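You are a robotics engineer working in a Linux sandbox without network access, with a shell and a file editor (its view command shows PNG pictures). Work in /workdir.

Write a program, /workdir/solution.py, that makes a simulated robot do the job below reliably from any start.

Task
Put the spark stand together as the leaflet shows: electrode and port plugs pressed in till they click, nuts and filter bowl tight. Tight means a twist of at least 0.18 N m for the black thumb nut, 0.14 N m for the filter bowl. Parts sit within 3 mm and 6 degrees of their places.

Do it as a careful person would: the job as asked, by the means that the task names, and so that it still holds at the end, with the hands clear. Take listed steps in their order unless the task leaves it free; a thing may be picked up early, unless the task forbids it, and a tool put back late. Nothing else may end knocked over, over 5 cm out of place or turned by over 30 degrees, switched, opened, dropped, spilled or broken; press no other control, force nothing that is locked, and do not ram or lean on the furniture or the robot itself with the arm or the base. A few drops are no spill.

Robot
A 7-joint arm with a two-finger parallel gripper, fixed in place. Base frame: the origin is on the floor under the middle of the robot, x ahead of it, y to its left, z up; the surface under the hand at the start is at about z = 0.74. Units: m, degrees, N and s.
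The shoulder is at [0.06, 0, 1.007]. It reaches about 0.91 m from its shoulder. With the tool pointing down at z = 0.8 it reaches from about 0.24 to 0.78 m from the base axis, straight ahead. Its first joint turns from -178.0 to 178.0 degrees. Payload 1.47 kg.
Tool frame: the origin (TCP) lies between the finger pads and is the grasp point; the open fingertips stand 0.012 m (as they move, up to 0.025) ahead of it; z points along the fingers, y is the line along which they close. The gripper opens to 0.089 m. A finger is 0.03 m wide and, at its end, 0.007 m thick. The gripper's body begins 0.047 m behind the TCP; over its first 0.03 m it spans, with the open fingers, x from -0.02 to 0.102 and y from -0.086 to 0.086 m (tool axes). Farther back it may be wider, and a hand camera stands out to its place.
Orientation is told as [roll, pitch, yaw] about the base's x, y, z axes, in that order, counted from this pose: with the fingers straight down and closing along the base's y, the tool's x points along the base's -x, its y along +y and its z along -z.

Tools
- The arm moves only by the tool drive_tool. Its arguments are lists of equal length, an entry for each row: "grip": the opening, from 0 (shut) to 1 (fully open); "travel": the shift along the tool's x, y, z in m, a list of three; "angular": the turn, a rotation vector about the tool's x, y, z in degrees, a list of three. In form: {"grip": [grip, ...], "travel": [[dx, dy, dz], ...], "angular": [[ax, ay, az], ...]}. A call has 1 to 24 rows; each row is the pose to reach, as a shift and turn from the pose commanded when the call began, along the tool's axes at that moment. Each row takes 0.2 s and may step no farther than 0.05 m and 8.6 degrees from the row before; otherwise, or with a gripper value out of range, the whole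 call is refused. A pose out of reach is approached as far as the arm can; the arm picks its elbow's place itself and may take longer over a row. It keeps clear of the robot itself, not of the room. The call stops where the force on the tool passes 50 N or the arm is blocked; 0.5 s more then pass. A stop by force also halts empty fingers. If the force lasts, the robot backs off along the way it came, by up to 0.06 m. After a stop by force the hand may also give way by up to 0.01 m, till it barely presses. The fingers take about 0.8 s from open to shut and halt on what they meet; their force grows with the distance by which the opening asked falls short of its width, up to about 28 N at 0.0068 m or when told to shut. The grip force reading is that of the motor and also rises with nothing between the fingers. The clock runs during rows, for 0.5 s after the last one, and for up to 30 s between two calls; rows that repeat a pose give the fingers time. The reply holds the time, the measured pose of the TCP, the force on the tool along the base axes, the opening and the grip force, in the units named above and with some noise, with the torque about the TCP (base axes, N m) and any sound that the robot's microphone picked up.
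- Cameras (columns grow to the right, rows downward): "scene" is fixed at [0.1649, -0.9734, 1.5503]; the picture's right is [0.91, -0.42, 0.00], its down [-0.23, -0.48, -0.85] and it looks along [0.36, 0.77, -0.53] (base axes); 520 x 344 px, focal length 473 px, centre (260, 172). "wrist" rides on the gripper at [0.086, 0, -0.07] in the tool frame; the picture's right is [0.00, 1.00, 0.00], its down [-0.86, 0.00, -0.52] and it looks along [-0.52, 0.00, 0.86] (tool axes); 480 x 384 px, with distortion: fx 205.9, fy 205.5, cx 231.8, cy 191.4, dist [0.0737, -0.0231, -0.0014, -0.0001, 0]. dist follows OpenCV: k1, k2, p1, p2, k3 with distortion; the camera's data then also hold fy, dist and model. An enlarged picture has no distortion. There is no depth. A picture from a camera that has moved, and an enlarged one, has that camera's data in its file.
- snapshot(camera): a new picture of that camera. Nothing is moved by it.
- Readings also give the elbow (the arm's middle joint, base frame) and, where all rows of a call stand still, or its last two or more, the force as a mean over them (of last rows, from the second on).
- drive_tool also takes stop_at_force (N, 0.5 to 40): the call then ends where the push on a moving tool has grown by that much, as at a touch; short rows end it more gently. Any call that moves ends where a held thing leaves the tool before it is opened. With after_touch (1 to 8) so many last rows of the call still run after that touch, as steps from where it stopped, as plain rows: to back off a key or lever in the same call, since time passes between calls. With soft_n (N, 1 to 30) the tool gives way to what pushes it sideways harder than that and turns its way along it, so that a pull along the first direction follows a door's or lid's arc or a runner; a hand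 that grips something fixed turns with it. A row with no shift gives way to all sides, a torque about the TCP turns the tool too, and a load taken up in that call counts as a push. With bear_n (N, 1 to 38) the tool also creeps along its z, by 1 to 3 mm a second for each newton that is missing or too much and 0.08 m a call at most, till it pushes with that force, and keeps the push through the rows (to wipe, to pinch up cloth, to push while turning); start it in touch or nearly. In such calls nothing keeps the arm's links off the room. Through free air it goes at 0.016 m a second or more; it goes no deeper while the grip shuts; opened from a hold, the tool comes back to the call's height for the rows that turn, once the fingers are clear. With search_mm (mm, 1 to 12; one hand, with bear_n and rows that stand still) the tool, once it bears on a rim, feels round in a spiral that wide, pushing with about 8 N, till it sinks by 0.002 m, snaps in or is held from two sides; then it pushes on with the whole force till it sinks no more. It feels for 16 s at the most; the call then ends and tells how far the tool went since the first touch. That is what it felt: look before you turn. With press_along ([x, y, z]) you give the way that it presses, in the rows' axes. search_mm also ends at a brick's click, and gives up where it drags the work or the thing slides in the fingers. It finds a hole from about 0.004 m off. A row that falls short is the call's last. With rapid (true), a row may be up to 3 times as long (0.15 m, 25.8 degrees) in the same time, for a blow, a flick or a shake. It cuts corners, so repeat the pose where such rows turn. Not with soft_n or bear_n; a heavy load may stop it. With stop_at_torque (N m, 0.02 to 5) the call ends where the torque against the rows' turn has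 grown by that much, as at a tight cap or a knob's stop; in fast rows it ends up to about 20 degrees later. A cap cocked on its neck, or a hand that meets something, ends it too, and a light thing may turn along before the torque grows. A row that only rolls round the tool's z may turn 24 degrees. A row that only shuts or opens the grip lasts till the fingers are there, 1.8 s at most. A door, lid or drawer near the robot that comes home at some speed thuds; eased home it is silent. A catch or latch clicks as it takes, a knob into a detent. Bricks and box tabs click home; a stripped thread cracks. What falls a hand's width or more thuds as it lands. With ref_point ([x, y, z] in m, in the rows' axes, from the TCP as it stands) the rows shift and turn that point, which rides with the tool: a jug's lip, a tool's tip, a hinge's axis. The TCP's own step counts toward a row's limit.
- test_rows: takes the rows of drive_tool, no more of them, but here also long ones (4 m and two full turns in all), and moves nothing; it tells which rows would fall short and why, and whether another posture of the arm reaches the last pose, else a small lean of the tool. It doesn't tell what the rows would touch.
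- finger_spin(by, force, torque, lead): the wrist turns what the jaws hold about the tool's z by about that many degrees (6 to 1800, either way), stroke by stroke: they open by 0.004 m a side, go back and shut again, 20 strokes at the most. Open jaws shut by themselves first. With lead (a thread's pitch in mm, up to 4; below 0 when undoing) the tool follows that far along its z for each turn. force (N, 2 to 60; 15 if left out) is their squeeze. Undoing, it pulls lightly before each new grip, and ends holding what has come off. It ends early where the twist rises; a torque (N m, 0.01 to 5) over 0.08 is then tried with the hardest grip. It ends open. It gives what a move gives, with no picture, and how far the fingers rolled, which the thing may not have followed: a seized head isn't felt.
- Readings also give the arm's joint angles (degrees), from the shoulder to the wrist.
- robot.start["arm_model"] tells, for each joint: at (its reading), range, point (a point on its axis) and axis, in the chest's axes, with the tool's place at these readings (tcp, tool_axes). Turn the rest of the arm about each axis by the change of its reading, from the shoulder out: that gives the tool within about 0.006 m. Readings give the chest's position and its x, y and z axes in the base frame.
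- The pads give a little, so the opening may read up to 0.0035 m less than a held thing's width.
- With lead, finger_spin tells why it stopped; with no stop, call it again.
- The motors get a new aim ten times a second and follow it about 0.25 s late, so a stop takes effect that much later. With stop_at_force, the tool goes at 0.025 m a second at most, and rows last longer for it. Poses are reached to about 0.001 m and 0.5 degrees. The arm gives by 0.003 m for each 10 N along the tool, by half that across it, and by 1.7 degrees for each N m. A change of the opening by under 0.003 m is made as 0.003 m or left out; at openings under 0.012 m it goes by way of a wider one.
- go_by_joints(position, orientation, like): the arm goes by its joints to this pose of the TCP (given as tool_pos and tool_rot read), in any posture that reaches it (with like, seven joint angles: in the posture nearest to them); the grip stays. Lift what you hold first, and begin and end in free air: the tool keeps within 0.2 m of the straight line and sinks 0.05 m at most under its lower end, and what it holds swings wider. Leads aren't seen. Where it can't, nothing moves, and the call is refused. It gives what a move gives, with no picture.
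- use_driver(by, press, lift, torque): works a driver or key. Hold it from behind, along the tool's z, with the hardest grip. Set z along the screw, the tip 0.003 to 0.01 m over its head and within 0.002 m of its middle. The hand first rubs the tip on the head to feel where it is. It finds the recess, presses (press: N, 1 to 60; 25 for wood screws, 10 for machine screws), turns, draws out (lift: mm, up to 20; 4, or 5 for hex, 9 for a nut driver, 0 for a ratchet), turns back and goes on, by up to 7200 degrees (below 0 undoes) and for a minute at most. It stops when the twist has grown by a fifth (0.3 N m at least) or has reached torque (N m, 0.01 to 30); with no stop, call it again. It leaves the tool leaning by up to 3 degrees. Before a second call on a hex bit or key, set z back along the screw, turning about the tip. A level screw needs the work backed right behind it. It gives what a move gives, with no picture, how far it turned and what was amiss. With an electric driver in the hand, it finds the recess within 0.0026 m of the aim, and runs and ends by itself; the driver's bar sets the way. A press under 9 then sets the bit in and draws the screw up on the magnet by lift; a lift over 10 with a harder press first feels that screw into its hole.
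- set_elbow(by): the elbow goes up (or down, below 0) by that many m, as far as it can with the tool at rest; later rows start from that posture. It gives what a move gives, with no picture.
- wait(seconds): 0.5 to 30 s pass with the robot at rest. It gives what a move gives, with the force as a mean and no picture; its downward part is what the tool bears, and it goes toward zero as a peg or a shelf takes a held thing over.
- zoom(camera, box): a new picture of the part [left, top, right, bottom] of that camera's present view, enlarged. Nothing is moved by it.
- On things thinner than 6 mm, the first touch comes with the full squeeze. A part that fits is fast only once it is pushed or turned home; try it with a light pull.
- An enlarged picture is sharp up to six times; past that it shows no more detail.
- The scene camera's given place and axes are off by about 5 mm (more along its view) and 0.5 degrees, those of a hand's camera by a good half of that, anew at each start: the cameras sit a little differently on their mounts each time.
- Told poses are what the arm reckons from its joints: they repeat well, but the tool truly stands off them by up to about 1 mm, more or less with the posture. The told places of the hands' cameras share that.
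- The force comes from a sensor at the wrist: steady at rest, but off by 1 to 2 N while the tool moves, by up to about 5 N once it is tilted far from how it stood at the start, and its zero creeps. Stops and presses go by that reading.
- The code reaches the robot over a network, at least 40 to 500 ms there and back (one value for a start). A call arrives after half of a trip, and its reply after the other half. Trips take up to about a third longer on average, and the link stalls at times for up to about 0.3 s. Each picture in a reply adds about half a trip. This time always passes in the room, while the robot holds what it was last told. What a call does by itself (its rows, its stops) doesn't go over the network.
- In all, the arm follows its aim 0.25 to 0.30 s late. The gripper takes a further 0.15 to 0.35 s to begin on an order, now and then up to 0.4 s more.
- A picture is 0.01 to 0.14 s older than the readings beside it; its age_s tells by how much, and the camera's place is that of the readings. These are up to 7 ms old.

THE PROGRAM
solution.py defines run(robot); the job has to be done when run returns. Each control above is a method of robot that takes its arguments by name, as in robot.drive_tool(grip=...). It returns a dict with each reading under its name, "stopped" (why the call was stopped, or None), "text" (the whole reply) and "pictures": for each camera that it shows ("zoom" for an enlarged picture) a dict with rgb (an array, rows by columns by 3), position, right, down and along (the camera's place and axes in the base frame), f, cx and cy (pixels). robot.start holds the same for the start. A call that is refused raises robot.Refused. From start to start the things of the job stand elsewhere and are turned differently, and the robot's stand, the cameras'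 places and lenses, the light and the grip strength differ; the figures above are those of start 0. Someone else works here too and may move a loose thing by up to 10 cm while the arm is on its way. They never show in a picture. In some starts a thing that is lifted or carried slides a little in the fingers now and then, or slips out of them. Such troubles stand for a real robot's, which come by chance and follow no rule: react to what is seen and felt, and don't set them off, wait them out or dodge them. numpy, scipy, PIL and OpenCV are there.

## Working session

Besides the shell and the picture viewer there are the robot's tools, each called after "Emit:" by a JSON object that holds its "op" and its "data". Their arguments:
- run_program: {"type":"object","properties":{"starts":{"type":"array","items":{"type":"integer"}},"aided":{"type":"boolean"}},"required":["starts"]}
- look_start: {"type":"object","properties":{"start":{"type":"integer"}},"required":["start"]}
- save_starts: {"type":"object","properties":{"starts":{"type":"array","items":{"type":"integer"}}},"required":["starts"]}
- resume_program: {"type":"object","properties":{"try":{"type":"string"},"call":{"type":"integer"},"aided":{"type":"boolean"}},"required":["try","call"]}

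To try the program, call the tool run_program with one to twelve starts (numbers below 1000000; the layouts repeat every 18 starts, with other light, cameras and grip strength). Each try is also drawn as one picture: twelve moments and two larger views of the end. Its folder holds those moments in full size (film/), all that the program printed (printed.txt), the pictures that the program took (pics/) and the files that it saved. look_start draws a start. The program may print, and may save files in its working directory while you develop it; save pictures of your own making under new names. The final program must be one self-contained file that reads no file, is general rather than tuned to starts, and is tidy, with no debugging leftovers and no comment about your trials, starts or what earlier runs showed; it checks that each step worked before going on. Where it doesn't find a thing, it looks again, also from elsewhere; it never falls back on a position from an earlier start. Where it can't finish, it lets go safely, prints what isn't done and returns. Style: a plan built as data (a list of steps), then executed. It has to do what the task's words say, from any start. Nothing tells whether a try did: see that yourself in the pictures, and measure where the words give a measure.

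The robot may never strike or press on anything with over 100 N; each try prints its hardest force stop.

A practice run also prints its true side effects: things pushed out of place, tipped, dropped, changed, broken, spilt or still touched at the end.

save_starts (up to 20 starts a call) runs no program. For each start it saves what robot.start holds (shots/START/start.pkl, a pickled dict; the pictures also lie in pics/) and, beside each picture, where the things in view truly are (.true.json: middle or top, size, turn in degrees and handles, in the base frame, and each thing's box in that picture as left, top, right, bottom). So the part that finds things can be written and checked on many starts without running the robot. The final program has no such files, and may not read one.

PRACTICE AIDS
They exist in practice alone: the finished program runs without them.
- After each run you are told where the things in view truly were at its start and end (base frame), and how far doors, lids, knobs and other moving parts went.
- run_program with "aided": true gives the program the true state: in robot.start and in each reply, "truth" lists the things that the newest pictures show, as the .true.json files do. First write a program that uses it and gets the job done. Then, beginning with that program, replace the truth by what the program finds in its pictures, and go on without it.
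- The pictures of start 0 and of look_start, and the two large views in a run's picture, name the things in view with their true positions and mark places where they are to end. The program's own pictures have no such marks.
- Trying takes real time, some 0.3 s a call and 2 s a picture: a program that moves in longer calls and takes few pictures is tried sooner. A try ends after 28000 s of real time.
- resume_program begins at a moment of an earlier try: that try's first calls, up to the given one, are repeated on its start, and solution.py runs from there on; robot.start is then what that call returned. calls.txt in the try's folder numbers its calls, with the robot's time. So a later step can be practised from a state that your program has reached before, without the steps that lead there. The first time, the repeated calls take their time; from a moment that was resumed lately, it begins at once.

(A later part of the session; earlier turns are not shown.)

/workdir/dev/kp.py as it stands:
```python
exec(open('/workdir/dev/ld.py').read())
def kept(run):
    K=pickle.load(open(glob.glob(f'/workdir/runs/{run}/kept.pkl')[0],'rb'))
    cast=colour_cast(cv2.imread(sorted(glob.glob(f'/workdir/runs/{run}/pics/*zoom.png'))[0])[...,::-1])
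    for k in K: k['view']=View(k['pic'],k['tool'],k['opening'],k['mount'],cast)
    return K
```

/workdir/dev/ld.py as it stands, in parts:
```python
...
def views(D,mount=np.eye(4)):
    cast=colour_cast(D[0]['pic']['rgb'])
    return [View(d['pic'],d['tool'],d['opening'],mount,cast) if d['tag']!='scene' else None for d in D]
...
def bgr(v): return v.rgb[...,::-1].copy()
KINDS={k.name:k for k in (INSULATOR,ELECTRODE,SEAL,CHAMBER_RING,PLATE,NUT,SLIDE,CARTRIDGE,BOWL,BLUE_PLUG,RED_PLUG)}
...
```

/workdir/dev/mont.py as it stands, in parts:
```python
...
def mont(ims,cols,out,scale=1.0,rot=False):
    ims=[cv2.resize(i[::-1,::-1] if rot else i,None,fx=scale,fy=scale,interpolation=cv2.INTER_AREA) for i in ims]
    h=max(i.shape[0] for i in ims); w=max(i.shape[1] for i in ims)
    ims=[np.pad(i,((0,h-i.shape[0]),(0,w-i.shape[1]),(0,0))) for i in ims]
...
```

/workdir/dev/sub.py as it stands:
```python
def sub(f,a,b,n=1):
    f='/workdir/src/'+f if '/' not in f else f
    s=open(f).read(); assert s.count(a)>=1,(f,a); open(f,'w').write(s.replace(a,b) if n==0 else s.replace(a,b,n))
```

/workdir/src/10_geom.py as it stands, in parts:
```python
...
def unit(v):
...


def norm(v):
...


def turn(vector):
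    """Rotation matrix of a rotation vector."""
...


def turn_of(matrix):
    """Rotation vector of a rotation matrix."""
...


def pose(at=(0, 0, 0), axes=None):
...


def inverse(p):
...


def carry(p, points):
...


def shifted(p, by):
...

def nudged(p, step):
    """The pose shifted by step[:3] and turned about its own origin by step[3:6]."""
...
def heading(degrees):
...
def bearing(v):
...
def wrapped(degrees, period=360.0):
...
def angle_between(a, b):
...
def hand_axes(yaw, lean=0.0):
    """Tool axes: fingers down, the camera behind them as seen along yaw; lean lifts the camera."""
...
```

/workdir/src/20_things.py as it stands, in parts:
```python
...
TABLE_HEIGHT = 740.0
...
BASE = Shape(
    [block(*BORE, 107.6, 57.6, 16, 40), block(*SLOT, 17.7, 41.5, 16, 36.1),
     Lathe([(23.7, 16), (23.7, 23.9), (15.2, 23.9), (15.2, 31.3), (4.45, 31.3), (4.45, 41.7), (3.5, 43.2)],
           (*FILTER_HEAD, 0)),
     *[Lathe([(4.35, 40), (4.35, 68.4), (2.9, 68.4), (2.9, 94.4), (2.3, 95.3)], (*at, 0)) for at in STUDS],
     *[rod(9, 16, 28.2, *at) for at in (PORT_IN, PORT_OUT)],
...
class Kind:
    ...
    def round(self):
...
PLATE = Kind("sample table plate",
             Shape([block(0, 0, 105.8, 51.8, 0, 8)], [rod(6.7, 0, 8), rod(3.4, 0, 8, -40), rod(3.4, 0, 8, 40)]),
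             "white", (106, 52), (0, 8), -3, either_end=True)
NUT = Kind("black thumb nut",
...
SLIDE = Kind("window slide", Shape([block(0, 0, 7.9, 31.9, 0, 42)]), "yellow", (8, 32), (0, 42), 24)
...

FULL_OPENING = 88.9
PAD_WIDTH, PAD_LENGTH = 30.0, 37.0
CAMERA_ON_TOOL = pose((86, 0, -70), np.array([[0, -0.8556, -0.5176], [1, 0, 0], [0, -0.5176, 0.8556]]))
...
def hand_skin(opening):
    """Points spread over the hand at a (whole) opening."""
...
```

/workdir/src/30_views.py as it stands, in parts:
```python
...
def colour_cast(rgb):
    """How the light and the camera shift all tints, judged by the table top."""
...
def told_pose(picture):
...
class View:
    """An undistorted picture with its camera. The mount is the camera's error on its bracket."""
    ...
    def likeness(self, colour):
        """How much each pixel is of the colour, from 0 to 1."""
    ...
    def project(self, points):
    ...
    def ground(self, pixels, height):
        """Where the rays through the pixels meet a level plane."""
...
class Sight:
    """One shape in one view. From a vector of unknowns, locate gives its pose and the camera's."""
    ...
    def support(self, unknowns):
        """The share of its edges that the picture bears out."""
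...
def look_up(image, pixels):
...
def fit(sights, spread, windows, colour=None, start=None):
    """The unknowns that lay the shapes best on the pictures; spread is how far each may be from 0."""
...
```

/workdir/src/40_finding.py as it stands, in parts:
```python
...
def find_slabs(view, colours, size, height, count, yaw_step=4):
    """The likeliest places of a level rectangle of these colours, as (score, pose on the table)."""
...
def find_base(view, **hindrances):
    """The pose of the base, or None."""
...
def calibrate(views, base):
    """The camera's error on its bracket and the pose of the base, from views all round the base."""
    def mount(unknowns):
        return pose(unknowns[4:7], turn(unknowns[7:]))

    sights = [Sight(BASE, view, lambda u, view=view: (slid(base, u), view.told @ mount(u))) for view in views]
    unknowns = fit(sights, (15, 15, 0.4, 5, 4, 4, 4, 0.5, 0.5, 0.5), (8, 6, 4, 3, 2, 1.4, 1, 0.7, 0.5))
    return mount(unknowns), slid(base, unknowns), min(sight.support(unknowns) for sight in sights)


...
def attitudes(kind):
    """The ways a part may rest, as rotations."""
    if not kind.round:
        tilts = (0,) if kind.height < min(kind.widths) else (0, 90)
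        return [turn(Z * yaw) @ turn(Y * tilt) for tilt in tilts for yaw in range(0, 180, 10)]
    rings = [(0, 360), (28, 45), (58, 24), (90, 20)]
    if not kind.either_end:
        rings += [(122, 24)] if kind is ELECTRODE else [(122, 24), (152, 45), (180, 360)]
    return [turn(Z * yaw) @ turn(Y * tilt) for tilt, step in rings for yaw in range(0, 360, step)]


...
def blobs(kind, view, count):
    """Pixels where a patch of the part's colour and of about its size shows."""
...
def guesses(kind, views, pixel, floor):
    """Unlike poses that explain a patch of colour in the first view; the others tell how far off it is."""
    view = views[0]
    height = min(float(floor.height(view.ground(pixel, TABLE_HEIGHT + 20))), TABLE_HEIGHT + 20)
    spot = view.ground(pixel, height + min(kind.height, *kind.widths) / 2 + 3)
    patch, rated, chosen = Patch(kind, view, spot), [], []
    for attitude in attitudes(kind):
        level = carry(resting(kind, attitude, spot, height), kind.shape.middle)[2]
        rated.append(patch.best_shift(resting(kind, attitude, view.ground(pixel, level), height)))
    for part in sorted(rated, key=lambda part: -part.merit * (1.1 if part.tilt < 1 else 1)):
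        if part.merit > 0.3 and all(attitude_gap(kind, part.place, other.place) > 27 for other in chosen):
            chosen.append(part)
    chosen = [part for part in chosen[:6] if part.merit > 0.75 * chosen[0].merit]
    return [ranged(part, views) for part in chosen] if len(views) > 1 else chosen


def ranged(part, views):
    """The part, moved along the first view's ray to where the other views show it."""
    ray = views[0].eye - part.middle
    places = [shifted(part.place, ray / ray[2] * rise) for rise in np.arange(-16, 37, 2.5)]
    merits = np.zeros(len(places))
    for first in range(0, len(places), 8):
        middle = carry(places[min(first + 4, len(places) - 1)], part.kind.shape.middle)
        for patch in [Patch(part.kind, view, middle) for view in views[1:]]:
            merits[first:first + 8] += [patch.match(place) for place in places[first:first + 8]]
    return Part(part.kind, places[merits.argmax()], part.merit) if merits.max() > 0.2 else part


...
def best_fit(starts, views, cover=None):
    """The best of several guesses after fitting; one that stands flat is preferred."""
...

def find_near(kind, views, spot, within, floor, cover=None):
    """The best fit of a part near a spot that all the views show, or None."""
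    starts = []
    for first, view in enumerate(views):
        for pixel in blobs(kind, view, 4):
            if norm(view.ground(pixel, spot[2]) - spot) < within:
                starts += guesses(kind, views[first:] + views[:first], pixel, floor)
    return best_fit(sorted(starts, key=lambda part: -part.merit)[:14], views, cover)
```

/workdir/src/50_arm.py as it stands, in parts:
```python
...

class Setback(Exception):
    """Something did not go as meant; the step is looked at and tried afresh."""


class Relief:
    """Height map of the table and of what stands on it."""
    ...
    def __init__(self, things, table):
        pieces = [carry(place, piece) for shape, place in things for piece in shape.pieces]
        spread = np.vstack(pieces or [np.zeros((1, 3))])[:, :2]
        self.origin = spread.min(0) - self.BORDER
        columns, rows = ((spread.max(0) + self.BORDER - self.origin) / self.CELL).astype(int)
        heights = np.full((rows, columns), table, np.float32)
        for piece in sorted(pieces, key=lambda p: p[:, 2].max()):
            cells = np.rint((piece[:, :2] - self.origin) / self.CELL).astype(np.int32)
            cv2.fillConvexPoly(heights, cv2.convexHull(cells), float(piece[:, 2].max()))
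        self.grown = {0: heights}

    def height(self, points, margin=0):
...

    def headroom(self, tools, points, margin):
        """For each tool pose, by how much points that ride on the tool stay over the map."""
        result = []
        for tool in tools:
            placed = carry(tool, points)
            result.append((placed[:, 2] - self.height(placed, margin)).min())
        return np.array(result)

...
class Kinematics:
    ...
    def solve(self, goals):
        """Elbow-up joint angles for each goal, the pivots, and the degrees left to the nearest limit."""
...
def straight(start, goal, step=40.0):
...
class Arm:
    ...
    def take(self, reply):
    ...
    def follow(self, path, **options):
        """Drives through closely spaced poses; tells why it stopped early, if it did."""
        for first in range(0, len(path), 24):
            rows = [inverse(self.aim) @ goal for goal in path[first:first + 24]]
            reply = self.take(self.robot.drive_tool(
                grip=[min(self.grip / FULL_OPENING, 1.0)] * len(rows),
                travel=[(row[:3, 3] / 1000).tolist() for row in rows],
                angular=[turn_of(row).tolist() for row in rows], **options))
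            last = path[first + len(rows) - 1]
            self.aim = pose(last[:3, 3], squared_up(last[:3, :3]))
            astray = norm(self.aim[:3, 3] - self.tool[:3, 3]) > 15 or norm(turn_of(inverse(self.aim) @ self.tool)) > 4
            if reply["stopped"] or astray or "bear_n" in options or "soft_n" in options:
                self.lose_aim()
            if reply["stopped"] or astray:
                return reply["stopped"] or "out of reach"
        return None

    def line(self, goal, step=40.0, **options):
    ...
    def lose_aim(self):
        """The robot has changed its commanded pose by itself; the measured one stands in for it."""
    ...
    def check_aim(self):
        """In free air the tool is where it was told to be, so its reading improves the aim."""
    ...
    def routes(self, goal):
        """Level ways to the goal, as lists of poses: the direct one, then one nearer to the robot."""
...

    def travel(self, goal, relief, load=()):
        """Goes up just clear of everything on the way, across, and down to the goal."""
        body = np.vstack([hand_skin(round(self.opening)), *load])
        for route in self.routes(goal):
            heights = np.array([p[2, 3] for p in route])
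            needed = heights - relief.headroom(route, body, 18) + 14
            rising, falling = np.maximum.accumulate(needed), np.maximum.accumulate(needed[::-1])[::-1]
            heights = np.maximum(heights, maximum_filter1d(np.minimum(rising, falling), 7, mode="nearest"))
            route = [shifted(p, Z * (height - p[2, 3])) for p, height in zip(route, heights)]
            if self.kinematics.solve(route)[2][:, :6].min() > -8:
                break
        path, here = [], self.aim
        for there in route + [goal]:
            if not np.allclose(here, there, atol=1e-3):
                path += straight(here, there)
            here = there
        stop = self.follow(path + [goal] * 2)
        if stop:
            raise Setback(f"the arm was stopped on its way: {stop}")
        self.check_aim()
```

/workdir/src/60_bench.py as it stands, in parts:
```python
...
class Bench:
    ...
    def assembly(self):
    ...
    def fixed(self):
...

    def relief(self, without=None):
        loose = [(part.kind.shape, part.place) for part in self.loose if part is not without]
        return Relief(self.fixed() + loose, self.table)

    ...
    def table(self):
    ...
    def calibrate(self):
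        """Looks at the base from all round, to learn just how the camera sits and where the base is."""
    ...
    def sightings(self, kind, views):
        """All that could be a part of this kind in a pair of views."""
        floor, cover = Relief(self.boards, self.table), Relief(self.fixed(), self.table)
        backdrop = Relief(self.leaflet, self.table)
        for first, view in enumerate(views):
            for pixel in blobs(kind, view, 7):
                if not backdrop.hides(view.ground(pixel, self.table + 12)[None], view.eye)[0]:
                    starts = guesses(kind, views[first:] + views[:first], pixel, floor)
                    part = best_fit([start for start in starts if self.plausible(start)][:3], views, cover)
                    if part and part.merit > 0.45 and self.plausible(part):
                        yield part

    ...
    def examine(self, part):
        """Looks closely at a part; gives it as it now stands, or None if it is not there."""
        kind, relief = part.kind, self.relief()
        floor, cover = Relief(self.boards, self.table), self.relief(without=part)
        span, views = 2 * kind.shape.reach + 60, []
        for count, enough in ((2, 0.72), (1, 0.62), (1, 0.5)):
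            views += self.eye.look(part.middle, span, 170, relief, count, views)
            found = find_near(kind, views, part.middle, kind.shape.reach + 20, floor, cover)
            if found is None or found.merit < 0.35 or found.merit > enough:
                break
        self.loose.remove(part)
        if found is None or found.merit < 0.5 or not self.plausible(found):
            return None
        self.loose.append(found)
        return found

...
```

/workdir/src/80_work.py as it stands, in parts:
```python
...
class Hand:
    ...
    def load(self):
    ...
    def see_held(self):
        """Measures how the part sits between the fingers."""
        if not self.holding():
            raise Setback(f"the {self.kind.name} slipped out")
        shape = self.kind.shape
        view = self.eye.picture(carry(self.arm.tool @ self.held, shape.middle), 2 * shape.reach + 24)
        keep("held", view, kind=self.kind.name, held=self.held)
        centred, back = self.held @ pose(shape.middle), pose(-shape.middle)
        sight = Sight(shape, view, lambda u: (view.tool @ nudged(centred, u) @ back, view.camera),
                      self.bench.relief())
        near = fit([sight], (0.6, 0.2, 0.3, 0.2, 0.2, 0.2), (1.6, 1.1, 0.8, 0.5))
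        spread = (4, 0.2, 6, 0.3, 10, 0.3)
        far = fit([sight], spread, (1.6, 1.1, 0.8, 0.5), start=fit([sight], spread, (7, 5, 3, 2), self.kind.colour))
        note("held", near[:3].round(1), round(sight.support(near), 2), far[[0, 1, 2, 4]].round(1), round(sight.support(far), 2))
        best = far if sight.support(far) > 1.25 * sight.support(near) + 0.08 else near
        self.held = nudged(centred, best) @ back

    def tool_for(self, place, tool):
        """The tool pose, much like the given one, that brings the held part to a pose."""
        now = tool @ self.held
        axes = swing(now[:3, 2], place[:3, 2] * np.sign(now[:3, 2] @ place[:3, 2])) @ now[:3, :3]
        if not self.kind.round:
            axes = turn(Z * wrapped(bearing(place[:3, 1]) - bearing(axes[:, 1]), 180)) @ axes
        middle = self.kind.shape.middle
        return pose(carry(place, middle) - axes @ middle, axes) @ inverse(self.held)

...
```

View /workdir/pics/m.png

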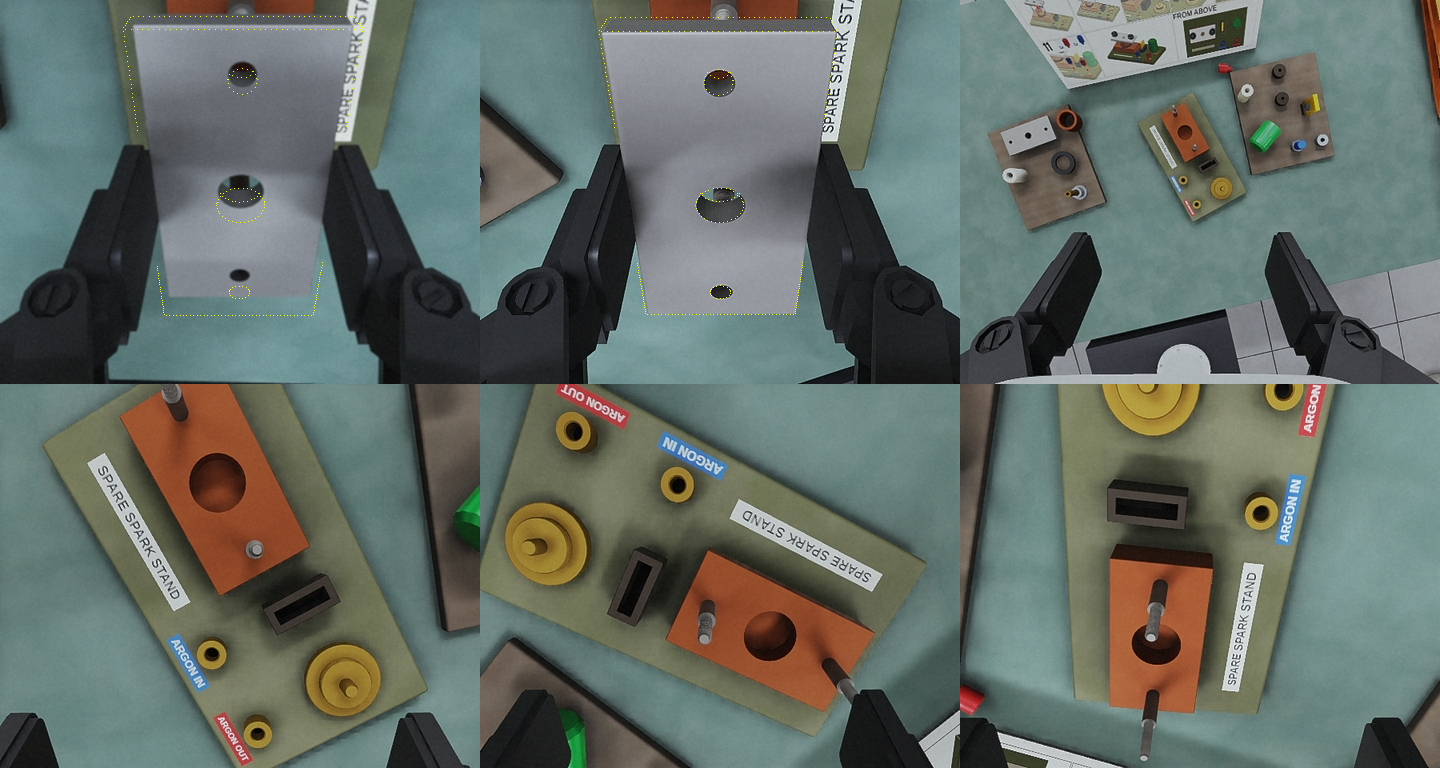

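```bash
cd /workdir; for s in 2 3 6; do grep -B2 -A2 -m1 'left the tool' runs/015_start$s/log.txt | grep -v zoom | sed -E "s/'//g; s/, /,/g; s/ q\[[^]]*\]//" | cut -c1-250; echo; done; grep -B8 -A6 -m1 '# held' <(sed -n '/===== sample/,$p' runs/015_start7/log.txt) | grep -v zoom | sed -E "s/'//g; s/, /,/g; s/ q\[[^]]*\]//" | cut -c1-200
cat >> dev/kp.py <<'E'
import json
def pic(run,n):
    f=sorted(glob.glob(f'/workdir/runs/{run}/pics/*zoom.png'))[n]; j=json.load(open(f[:-4]+'.json')); j['rgb']=cv2.imread(f)[...,::-1].copy(); return j
def view(run,n,opening=88.8,mount=np.eye(4)):
    p=pic(run,n); return View(p,told_pose(p)@inverse(CAMERA_ON_TOOL),opening,mount,colour_cast(pic(run,0)['rgb']))
E
python3 - <<'E'
exec(open('/workdir/dev/kp.py').read())
r='015_start1'
for n in (0,1):
    v=view(r,n); sl=find_slabs(v, ("olive", "copper", "brass"), (250, 140), 16, 2); print([(round(a,2),b[:3,3],round(bearing(b[:3,0]))) for a,b in sl]); b=find_base(v); print(b[:3,3],bearing(b[:3,0]))
vs=[view(r,n) for n in range(4,9)]
m,b2,s=calibrate(vs,b); print(m[:3,3],turn_of(m),b2[:3,3],bearing(b2[:3,0]),s)
E
```

```text
# press 27 -3.3 [-4.05 -0.71 25.88] snap
73 172.7 drive {n: 8,g: 8.0,d: [0.0,0.0,0.0],bear_n: 1,press_along: [-0.017,-0.009,1.0],soft_n: 2} -> [582.2,70.7,832.1] [0.6,-0.2,-173.5] F[3.32,0.52,4.78] T[-0.01,-0.04,-0.01] o6.0 g2.1 
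74 173.6 drive {n: 3,g: 8.0,d: [-0.1,0.2,-20.0]} -> [580.2,70.6,851.0] [0.4,-0.2,-173.5] F[-0.13,-0.34,0.71] T[0.05,0.01,-0.01] o5.2 g0.1 {stopped: stopped in row 3: the held thing left the tool; the commanded pose is now the measured one}
75 176.0 drive {n: 8,g: 8.0,d: [-49.4,0.8,-9.6]} -> [531.1,64.4,860.8] [0.0,29.7,-172.9] F[-0.05,0.21,0.06] T[0.01,0.01,-0.01] o8.4 g0.1 

# press 27 -3.1 [-4.49 -0.86 25.53] snap
93 237.9 drive {n: 8,g: 8.0,d: [0.0,0.0,0.0],bear_n: 1,press_along: [-0.012,0.002,1.0],soft_n: 2} -> [658.2,128.8,831.8] [-0.3,-0.3,-162.9] F[3.98,1.19,5.43] T[-0.04,-0.11,0.01] o6.1 g12.0 
94 239.2 drive {n: 3,g: 8.0,d: [-0.1,-0.1,-20.0]} -> [656.6,128.3,850.7] [-0.2,-0.3,-163.0] F[-0.53,0.01,0.06] T[-0.02,-0.04,0.0] o7.2 g0.0 {stopped: stopped in row 3: the held thing left the tool; the commanded pose is now the measured one}
95 241.8 drive {n: 8,g: 8.0,d: [-51.4,-5.9,-9.6]} -> [604.9,118.9,860.6] [-0.1,30.0,-168.9] F[-0.99,-0.52,0.22] T[0.07,-0.1,0.05] o7.2 g0.1 

# press 27 -2.9 [-4.15  0.22 26.51] snap
90 208.2 drive {n: 8,g: 8.0,d: [0.0,0.0,0.0],bear_n: 1,press_along: [-0.003,0.002,1.0],soft_n: 2} -> [505.9,-68.6,832.2] [-0.5,-0.1,174.8] F[3.45,-0.68,3.07] T[0.0,-0.03,0.0] o6.1 g12.2 
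91 209.2 drive {n: 3,g: 8.0,d: [-0.0,-0.2,-20.0]} -> [505.1,-67.6,851.7] [-0.4,-0.1,174.9] F[0.05,0.02,1.04] T[0.04,0.01,-0.01] o2.9 g0.1 {stopped: stopped in row 3: the held thing left the tool; the commanded pose is now the measured one}
92 211.8 drive {n: 9,g: 8.0,d: [-50.6,-1.7,-8.7]} -> [454.7,-61.3,860.5] [0.0,30.2,172.3] F[0.16,-0.47,0.47] T[0.07,0.03,0.03] o8.7 g0.1 

# recheck [ 0.06 -0.02 -0.02] 0.79
146 298.7 drive {n: 6,g: 70.0,d: [-0.0,-0.1,21.2],stop_at_force: 6} -> [672.6,296.3,780.7] [0.1,-0.2,-95.0] F[0.4,0.3,0.4] T[-0.05,0.06,0.01] o69.6 g0.1 
147 300.0 drive {n: 3,g: 70.0,d: [0.0,0.0,0.0]} -> [672.7,296.4,781.0] [0.1,-0.2,-95.0] F[0.45,0.56,0.29] T[-0.11,0.07,0.01] o69.6 g0.2 
148 302.2 drive {n: 2,g: 0.0,d: [0.0,0.0,0.0]} -> [673.0,295.8,781.0] [0.2,0.2,-94.9] F[0.05,0.5,0.65] T[-0.01,0.01,0.0] o52.2 g28.1 
149 303.5 drive {n: 3,g: 0.0,d: [-0.0,0.0,-22.0]} -> [673.0,295.6,802.9] [0.1,0.1,-94.9] F[-0.15,0.02,-2.64] T[0.0,0.01,0.01] o52.2 g28.1 
150 307.1 drive {n: 14,g: 0.0,d: [-219.5,-120.6,-62.3]} -> [533.3,88.0,864.4] [-0.1,0.1,-177.4] F[0.34,-0.12,-2.96] T[0.02,0.03,0.01] o52.2 g28.1 
# held [ 0.3  0.1 -0. ] 0.27 [ 0.6 -0.  -0.4  7.5] 0.35
# base [ 0.1 -0.3  0. ] -0.05 0.91
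153 309.3 drive {n: 3,g: 0.0,d: [-0.4,0.3,5.5]} -> [533.6,87.7,859.4] [-0.1,0.2,-177.4] F[2.82,0.56,-2.2] T[-0.07,-0.02,0.02] o52.2 g27.6 
154 310.6 drive {n: 3,g: 0.0,d: [0.0,0.0,0.0]} -> [533.9,87.4,858.9] [0.7,-0.5,-177.5] F[3.16,1.08,-2.42] T[-0.05,-0.1,0.03] o52.2 g28.5 
# miss [ 0.5  -0.32]
155 312.4 drive {n: 22,g: 0.0,d: [0.5,-0.5,32.5],stop_at_force: 4} -> [534.1,87.7,853.4] [0.8,-0.7,-177.5] F[4.4,0.0,-4.1] T[-0.04,-0.04,-0.01] o52.2 g27.6 {stopped: "stopped in row 6: touch"}
[(0.81, array([ 546., -129.,  740.]), 16), (0.41, array([ 546., -769.,  740.]), 84)]
[ 545.3 -126.2  740.1] -164.20592167138193
[(0.8, array([ 543.9, -126.9,  740. ]), 16), (0.23, array([ 391.9, -166.9,  740. ]), 12)]
[ 542.9 -126.7  740.2] -164.10138226911812
[ 1.8 -1.3  3.8] [-0.   0.1  0.5] [ 542.2 -130.1  739.5] -164.6275650898957 0.18984390208700946
```

```bash
cd /workdir; python3 - <<'E'
exec(open('dev/sub.py').read())
sub('40_finding.py','''    unknowns = fit(sights, (15, 15, 0.4, 5, 4, 4, 4, 0.5, 0.5, 0.5), (8, 6, 4, 3, 2, 1.4, 1, 0.7, 0.5))
''','''    spread = (15, 15, 0.4, 5, 4, 4, 4, 0.5, 0.5, 0.5)
    rough = fit(sights, spread, (20, 15, 10, 6, 4), "copper")
    unknowns = fit(sights, spread, (4, 3, 2, 1.4, 1, 0.7, 0.5), start=rough)
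''')
E
python3 - <<'E'
exec(open('/workdir/dev/kp.py').read())
for s in range(1,9):
    r=f'015_start{s}'
    L=[l for l in open(f'/workdir/runs/{r}/log.txt') if ' zoom ' in l]
    n=1 if '0.0, 0.0, 480' in L[1] else 0
    b=find_base(view(r,n)); vs=[view(r,k) for k in range(n+3,n+8)]
    out=[]
    for off in ((0,0),(8,0),(0,-8),(-7,7)):
        m,b2,sp=calibrate(vs,shifted(b,np.r_[off,0])); out.append(round(sp,2))
    print(s,b[:3,3],m[:3,3],turn_of(m),b2[:3,3],round(bearing(b2[:3,0]),1),out)
k=[k for k in kept('015_start7') if k['tag']=='held' and 'plate' in k['kind']][0]; v=k['view']; shape=PLATE.shape
centred, back = k['held'] @ pose(shape.middle), pose(-shape.middle)
sight = Sight(shape, v, lambda u: (v.tool @ nudged(centred, u) @ back, v.camera))
for st in itertools.product((0,),(0,6),(-10,0,10)):
    u=fit([sight],(6,0.2,8,0.3,10,0.3),(5,3,2,1.6,1.1,.8,.5),start=(st[0],0,st[1],0,st[2],0)); print(st,u,round(sight.support(u),2))
E
```

```text
1 [ 542.9 -126.7  740.2] [ 4.4 -1.5  3.4] [-0.3  0.2 -0. ] [ 540.9 -132.4  740.1] -164.1 [0.8, 0.8, 0.79, 0.79]
2 [577.6  21.  740.1] [ 1.5 -1.   0.7] [-0.2  0.4 -0.3] [577.   17.5 740.9] -83.4 [0.78, 0.78, 0.78, 0.78]
3 [649.4  73.5 740.1] [-2.5  0.7  0.7] [-0.1  0.  -0.2] [646.7  76.6 740.8] -88.0 [0.79, 0.79, 0.79, 0.79]
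4 [597.   62.9 740.1] [-0.4 -0.2 -1.4] [ 0.2 -0.4 -0. ] [598.4  66.7 741.6] -88.1 [0.78, 0.77, 0.77, 0.77]
5 [520.6 -22.3 740. ] [-0.2  0.7 -0.1] [-0.3  0.5 -0.3] [517.8 -24.3 740.5] -171.2 [0.75, 0.75, 0.75, 0.75]
6 [ 540.9 -108.1  739.8] [ 0.9 -0.5 -4.4] [ 0.1 -0.1  0.2] [ 542.  -108.3  740.7] -35.3 [0.81, 0.8, 0.81, 0.8]
7 [586.   77.  740.1] [-2.2 -0.2 -1.3] [ 0.   0.2 -0. ] [586.1  78.2 741. ] 2.7 [0.7, 0.69, 0.69, 0.69]
8 [558.8 -28.7 739.8] [-0.7  0.5 -3.7] [-0.1  0.4 -0.1] [558.1 -30.9 740.7] -170.3 [0.77, 0.77, 0.77, 0.77]
(0, 0, -10) [-2.1  0.1  3.6 -0.  -4.4  0.1] 0.34
(0, 0, 0) [-2.1  0.2  7.8 -0.1  0.5  0. ] 0.78
(0, 0, 10) [ 0.6 -0.  -0.4 -0.   7.5 -0. ] 0.35
(0, 6, -10) [ 0.3  0.1  5.4 -0.  -3.   0.1] 0.35
(0, 6, 0) [-2.1  0.2  7.8 -0.1  0.5  0. ] 0.77
(0, 6, 10) [-2.1  0.2  7.8 -0.1  0.5  0. ] 0.77
```

```bash
cd /workdir; for s in 2 3 4 5 6 7 8; do grep '^#' runs/015_start$s/log.txt | grep -E 'recheck|=====' | python3 -c "
import sys,re
o=[]
for l in sys.stdin:
    if '=====' in l: cur=l.split()[-1]; continue
    a=[float(x) for x in re.findall(r'-?\d+\.?\d*',l)]
    if a[3]<0.6 or max(map(abs,a[:3]))>0.8: o.append((cur,a))
print($s,o)"; done; python3 - <<'E'
exec(open('/workdir/dev/kp.py').read())
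ims=[]
for r in ('015_start4','015_start8'):
    K=kept(r); ims+=[bgr(k['view']) for k in K if 'slide' in k['kind']]
mont([cv2.resize(i,(400,320)) for i in ims],3,'/workdir/pics/m.png')
E
ls runs/015_start4; python3 -c "
import re
for s in range(2,9):
    L=open(f'/workdir/runs/015_start{s}/log.txt').read().split('# ===== ')[1:]
    print(s,[(x.split()[1][:4],x.count(' zoom ')) for x in L][:12])"
```

```text
2 []
3 []
4 [('plug', [1.34, 1.17, 0.01, 0.89])]
5 []
6 []
7 []
8 []
calls.txt
film
film.png
kept.pkl
log.txt
pics
printed.txt
solution.py
2 [('insu', 7), ('elec', 8), ('ring', 7), ('cham', 11), ('tabl', 7), ('thum', 7), ('thum', 7), ('slid', 7), ('cart', 7), ('bowl', 11), ('port', 7), ('port', 1)]
3 [('insu', 11), ('elec', 8), ('ring', 7), ('cham', 7), ('tabl', 2), ('tabl', 2), ('tabl', 14), ('tabl', 2), ('tabl', 2), ('tabl', 14), ('tabl', 2), ('tabl', 2)]
4 [('insu', 7), ('elec', 8), ('ring', 7), ('cham', 7), ('tabl', 7), ('thum', 7), ('thum', 7), ('slid', 7), ('cart', 7), ('bowl', 7), ('port', 8), ('port', 8)]
5 [('insu', 11), ('elec', 8), ('ring', 7), ('cham', 11), ('tabl', 0), ('tabl', 0), ('tabl', 32)]
6 [('insu', 11), ('elec', 8), ('ring', 7), ('cham', 7), ('tabl', 7), ('thum', 7), ('thum', 11), ('slid', 7), ('cart', 7), ('bowl', 11), ('port', 8), ('port', 8)]
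7 [('insu', 11), ('elec', 8), ('ring', 7), ('cham', 7), ('tabl', 11), ('tabl', 34), ('tabl', 22), ('tabl', 24), ('tabl', 34), ('tabl', 25), ('tabl', 22), ('tabl', 24)]
8 [('insu', 7), ('elec', 8), ('ring', 7), ('cham', 11), ('tabl', 7), ('thum', 7), ('thum', 8), ('slid', 7), ('cart', 7), ('bowl', 19), ('port', 8), ('port', 12)]
```

View /workdir/pics/m.png

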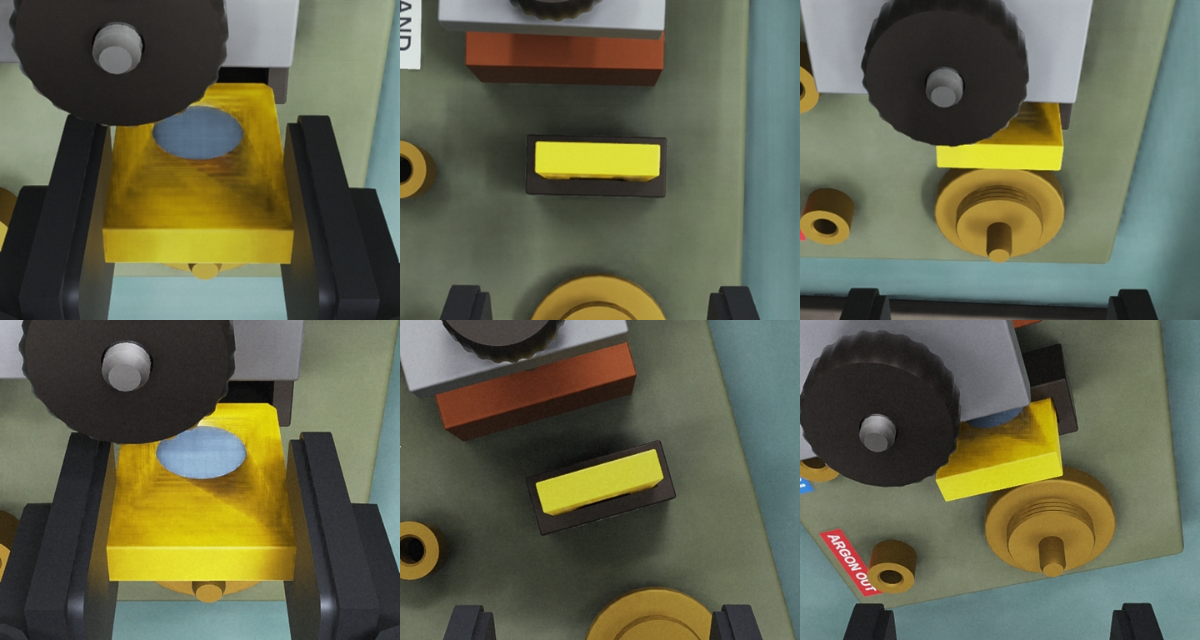

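```bash
cd /workdir; python3 - <<'E'
exec(open('dev/sub.py').read())
# --- arm
sub('50_arm.py','''        self.grown = {0: heights}
''','''        self.table, self.grown = table, {0: heights}
''')
sub('50_arm.py','''    def headroom(self, tools, points, margin):
        """For each tool pose, by how much points that ride on the tool stay over the map."""''','''    def headroom(self, tools, points, margin, floor=0.0):
        """For each tool pose, by how much points that ride on the tool stay over the map and a floor."""''')
sub('50_arm.py','''(placed[:, 2] - self.height(placed, margin)).min())
        return np.array(result)''','''(placed[:, 2] - np.maximum(self.height(placed, margin), floor)).min())
        return np.array(result)''')
sub('50_arm.py','''            astray = norm(self.aim[:3, 3] - self.tool[:3, 3]) > 15 or norm(turn_of(inverse(self.aim) @ self.tool)) > 4
            if reply["stopped"] or astray or "bear_n" in options or "soft_n" in options:
                self.lose_aim()
            if reply["stopped"] or astray:
                return reply["stopped"] or "out of reach"
        return None
''','''            stop = reply["stopped"] or (OUT_OF_REACH if OUT_OF_REACH in reply["text"] else None)
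            if stop or "bear_n" in options:
                self.lose_aim()
            if stop:
                return stop
        return None
''')
sub('50_arm.py','''class Setback(Exception):''','''OUT_OF_REACH = "out of reach"


class Setback(Exception):''')
s=open('src/50_arm.py').read()
s=s[:s.index('    def travel(self')]+'''    def way(self, goal, relief, load):
        """Poses that lead up, across and down to the goal, clear of any part that may have been moved."""
        body = np.vstack([hand_skin(round(self.opening)), *load])
        floor = relief.table + (TALLEST_PART if norm(goal[:2, 3] - self.aim[:2, 3]) > 60 else 0)
        for route in self.routes(goal):
            heights = np.array([p[2, 3] for p in route])
            needed = heights - relief.headroom(route, body, 18, floor) + 16
            rising, falling = np.maximum.accumulate(needed), np.maximum.accumulate(needed[::-1])[::-1]
            heights = np.maximum(heights, maximum_filter1d(np.minimum(rising, falling), 7, mode="nearest"))
            route = [shifted(p, Z * (height - p[2, 3])) for p, height in zip(route, heights)]
            if self.kinematics.solve(route)[2][:, :6].min() > -8:
                break
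        path, here = [], self.aim
        for there in route + [goal]:
            if not np.allclose(here, there, atol=1e-3):
                path += straight(here, there)
            here = there
        return path + [goal] * 2

    def twisted(self):
        """Whether the shoulder or the wrist has drifted far from the posture that the planning counts on."""
        drift = abs(self.joints - self.kinematics.solve([self.tool])[0][0])
        return drift[2] > 80 or drift[4] > 100

    def untwist(self):
        """Takes up the elbow-up posture anew, high over the near side of the table."""
        ahead = bearing(self.tool[:3, 3])
        clear = pose(heading(ahead) * 480 + Z * (TABLE_HEIGHT + 330), hand_axes(ahead + 180))
        self.line(shifted(self.aim, Z * np.clip(clear[2, 3] - self.aim[2, 3], 0, 90)))
        self.line(pose(clear[:3, 3], self.aim[:3, :3]))
        self.take(self.robot.go_by_joints(
            position=(clear[:3, 3] / 1000).tolist(), orientation=[0.0, 0.0, wrapped(ahead + 180)],
            like=self.kinematics.solve([clear])[0][0].tolist()))
        self.lose_aim()
        note("untwist", self.joints.round())

    def travel(self, goal, relief, load=()):
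        if not load and self.twisted():
            self.untwist()
        stop = self.follow(self.way(goal, relief, load))
        if stop == OUT_OF_REACH:
            self.untwist()
            stop = self.follow(self.way(goal, relief, load))
        if stop:
            raise Setback(f"the arm was stopped on its way: {stop}")
        self.check_aim()

'''
open('src/50_arm.py','w').write(s)
sub('20_things.py','''FULL_OPENING = 88.9
''','''TALLEST_PART = 65.0
SLIDE_WINDOW = 13.0

FULL_OPENING = 88.9
''')
sub('20_things.py','(106, 52), (0, 8), -3,','(106, 52), (0, 8), -7,')
# --- finding
sub('40_finding.py','''    if not kind.round:
        tilts = (0,) if kind.height < min(kind.widths) else (0, 90)
        return [turn(Z * yaw) @ turn(Y * tilt) for tilt in tilts for yaw in range(0, 180, 10)]
''','''    if not kind.round:
        tilts = (0 * Y, 25 * Y, -25 * Y, 30 * X, -30 * X) if kind is PLATE else (0 * Y, 90 * Y, 55 * Y, -55 * Y, 90 * X)
        return [turn(Z * yaw) @ turn(tilt) for tilt in tilts for yaw in range(0, 180, 10)]
''')
sub('40_finding.py','''    height = min(float(floor.height(view.ground(pixel, TABLE_HEIGHT + 20))), TABLE_HEIGHT + 20)
    spot = view.ground(pixel, height + min(kind.height, *kind.widths) / 2 + 3)
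''','''    around = 13 * np.array([heading(a) for a in range(0, 360, 40)])
    for level in np.arange(floor.table + 80, floor.table - 1, -4):
        spot = view.ground(pixel, level + min(kind.height, *kind.widths) / 2 + 3)
        height = float(np.median(floor.height(spot + around)))
        if height > level - 2:
            break
    height = min(height, level + 2)
''')
sub('40_finding.py',"np.arange(-16, 37, 2.5)]","np.arange(-22.5, 37, 2.5)]")
sub('40_finding.py','''def find_near(kind, views, spot, within, floor, cover=None):
    """The best fit of a part near a spot that all the views show, or None."""
    starts = []
    for first, view in enumerate(views):
        for pixel in blobs(kind, view, 4):
            if norm(view.ground(pixel, spot[2]) - spot) < within:
                starts += guesses(kind, views[first:] + views[:first], pixel, floor)
    return best_fit(sorted(starts, key=lambda part: -part.merit)[:14], views, cover)
''','''def find_near(expected, views, floor, cover):
    """The best fit of a part near where it is expected, in views that all show that spot."""
    kind, spot, starts = expected.kind, expected.middle, []
    for first, view in enumerate(views):
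        for pixel in blobs(kind, view, 4):
            if norm(view.ground(pixel, spot[2]) - spot) < kind.shape.reach + 20:
                starts += guesses(kind, views[first:] + views[:first], pixel, floor)
    found = best_fit([expected] + sorted(starts, key=lambda part: -part.merit)[:14], views, cover)
    return window_down(found, views) if kind is SLIDE else found


def window_down(slide, views):
    """The fitted slide, turned end for end if its window shows at the wrong end."""
    doubts = []
    for view in views:
        eye = carry(inverse(slide.place), view.eye)
        if abs(unit(eye - SLIDE.shape.middle)[0]) > 0.35:
            ends = [(np.sign(eye[0]) * 4, 0, height) for height in (SLIDE_WINDOW, SLIDE.height - SLIDE_WINDOW)]
            lower, upper = look_up(view.likeness(SLIDE.colour), view.project(carry(slide.place, ends)))
            doubts.append(lower - upper)
    if doubts and np.mean(doubts) > 0.4:
        slide.place = slide.place @ pose(SLIDE.height * Z, turn(X * 180))
    return slide


def in_fingers(kind, held, view, cover):
    """The pose in the tool's frame of a part that was held so, but may have slid, and its support."""
    centred, back = held @ pose(kind.shape.middle), pose(-kind.shape.middle)
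    sight = Sight(kind.shape, view, lambda u: (view.tool @ nudged(centred, u) @ back, view.camera), cover)
    fine, free = (1.6, 1.1, 0.8, 0.5), (6, 0.2, 8, 0.3, 10, 0.3)
    firm = fit([sight], (0.6, 0.2, 0.3, 0.2, 0.2, 0.2), fine)
    down = unit(view.tool[2, :3] * (-1, 0, -1))
    starts = [np.r_[down * drop, 0, twist, 0] for drop in (0, 5, 10) for twist in (0, 12, -12)]
    starts += [fit([sight], free, (7, 5, 3, 2), kind.colour, start) for start in starts[::3]]
    loose = max((fit([sight], free, (4, 3, 2, *fine), start=start) for start in starts), key=sight.support)
    has_slid = norm(loose[:3]) > 2 or abs(loose[4]) > 3.5
    best = loose if has_slid and sight.support(loose) > 1.1 * sight.support(firm) + 0.05 else firm
    note("held", firm[:3].round(1), round(sight.support(firm), 2), loose[[0, 1, 2, 4]].round(1), round(sight.support(loose), 2), "SLID" * (best is loose))
    return nudged(centred, best) @ back, sight.support(best)
''')
s=open('src/80_work.py').read()
a=s.index("        centred, back = self.held @"); b=s.index("    def tool_for")
s=s[:a]+'''        self.held, _ = in_fingers(self.kind, self.held, view, self.bench.relief())

'''+s[b:]
open('src/80_work.py','w').write(s)
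sub('60_bench.py','''        floor, cover = Relief(self.boards, self.table), Relief(self.fixed(), self.table)
        backdrop = Relief(self.leaflet, self.table)''','''        floor, backdrop = self.floor(), Relief(self.leaflet, self.table)''')
sub('60_bench.py',"[:3], views, cover)","[:3], views, floor)")
sub('60_bench.py','''    def relief(self, without=None):''','''    def floor(self):
        """Relief of all that a loose part may lie on."""
        return Relief([(BASE, self.base)] + self.boards + self.assembly(), self.table)

    def relief(self, without=None):''')
sub('60_bench.py','''        floor, cover = Relief(self.boards, self.table), self.relief(without=part)
''','''        floor, cover = self.floor(), self.relief(without=part)
''')
sub('60_bench.py','''            found = find_near(kind, views, part.middle, kind.shape.reach + 20, floor, cover)
            if found is None or found.merit < 0.35 or found.merit > enough:''','''            found = find_near(part, views, floor, cover)
            if found.merit < 0.35 or found.merit > enough:''')
sub('60_bench.py',"if found is None or found.merit < 0.5 or","if found.merit < 0.5 or")
E
cat > dev/t8.py <<'E'
exec(open('/workdir/dev/kp.py').read())
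NOTES=[]
def note(*a): NOTES.append(a)
rng=np.random.default_rng(1); res={}
for s in (2,4,6,8):
  for k in kept(f'015_start{s}'):
    if k['tag']!='held': continue
    kind=KINDS[k['kind']]; v=k['view']; mid=kind.shape.middle
    t0=time.time(); ref,sp=in_fingers(kind,k['held'],v,None); dt=time.time()-t0
    if NOTES[-1][-1]: print('FALSE',s,kind.name,NOTES[-1])
    if kind is SLIDE: print('win',[round(float(look_up(v.likeness('yellow'),v.project(carry(v.tool@ref,(4*np.sign(carry(inverse(v.tool@ref),v.eye)[0]),0,z))))),1) for z in range(0,42,2)])
    down=unit(v.tool[2,:3]*(-1,0,-1))
    for rep in range(2):
        u=np.r_[down*rng.uniform(2,10)+np.array([rng.normal(0,2),0,0]),0,rng.normal(0,6)*rep,0]
        wrong=nudged(k['held']@pose(mid),-u)@pose(-mid)
        got,sp2=in_fingers(kind,wrong,v,None)
        res.setdefault(kind.name,[]).append('%.1f/%d'%(norm(carry(got,mid)-carry(ref,mid)),angle_between(got[:3,2],ref[:3,2])))
for n,r in res.items(): print(n,' '.join(r))
print(dt)
E
python3 dev/t8.py
```

```text
win [1.0, 1.0, 1.0, 1.0, 0.4, 0.0, 0.0, 0.0, 0.0, 0.0, 0.0, 0.0, 0.0, 0.7, 1.0, 1.0, 1.0, 1.0, 1.0, 1.0, 1.0]
win [0.0, 0.0, 0.0, 0.2, 0.5, 0.0, 0.0, 0.0, 0.0, 0.0, 0.0, 0.0, 0.0, 0.1, 0.8, 1.0, 1.0, 1.0, 1.0, 1.0, 1.0]
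win [1.0, 1.0, 1.0, 1.0, 0.0, 0.0, 0.0, 0.0, 0.0, 0.0, 0.0, 0.0, 0.0, 0.6, 1.0, 1.0, 1.0, 1.0, 1.0, 1.0, 1.0]
win [0.0, 0.0, 0.0, 0.0, 0.0, 0.0, 0.0, 0.0, 0.0, 0.0, 0.0, 0.0, 0.0, 0.8, 1.0, 1.0, 1.0, 1.0, 1.0, 1.0, 1.0]
ceramic insulator 0.2/0 0.1/0 0.4/0 0.4/0 0.1/0 0.1/0 0.3/0 0.2/0 0.3/0 0.3/0
brass electrode 2.5/1 2.3/3 0.3/0 1.0/1 0.7/1 0.5/1 2.2/2 2.5/1
sealing ring 0.3/0 0.3/0 0.0/0 0.1/0 0.1/0 0.1/0 0.1/0 0.1/0
copper chamber ring 0.5/0 1.6/2 0.2/0 0.1/0 0.1/0 0.1/0 0.0/0 0.0/0 0.4/0 0.4/0 0.3/0 0.3/0
sample table plate 0.0/0 0.0/0 0.2/0 0.2/0 1.0/0 1.0/0 0.1/0 12.7/20
black thumb nut 0.6/0 0.7/0 0.5/0 0.5/0 0.5/0 0.7/0 0.3/0 0.7/0 0.1/0 0.1/0 0.2/0 0.0/0 0.2/0 0.7/0 0.2/0 0.4/0 0.4/0 0.3/0
window slide 1.5/0 1.4/0 1.9/2 3.9/1 0.8/0 1.2/0 2.6/0 1.5/1
filter cartridge 0.6/0 0.4/0 1.5/1 1.8/2 0.2/0 0.3/0 0.4/0 0.4/0
filter bowl 1.9/0 0.1/0 0.2/0 0.2/0 0.2/0 0.2/0 0.1/0 0.1/0 0.2/0 0.2/0 0.0/0 0.0/0 1.8/0 0.5/0 0.2/0 0.2/0
blue port plug 0.3/0 1.4/4 7.6/4 0.6/0 0.3/0 0.1/0 2.4/0 0.5/1
red port plug 2.4/0 2.2/5 3.1/0 0.6/0 0.2/0 0.2/0 0.3/0 0.8/2
0.17194509506225586
```

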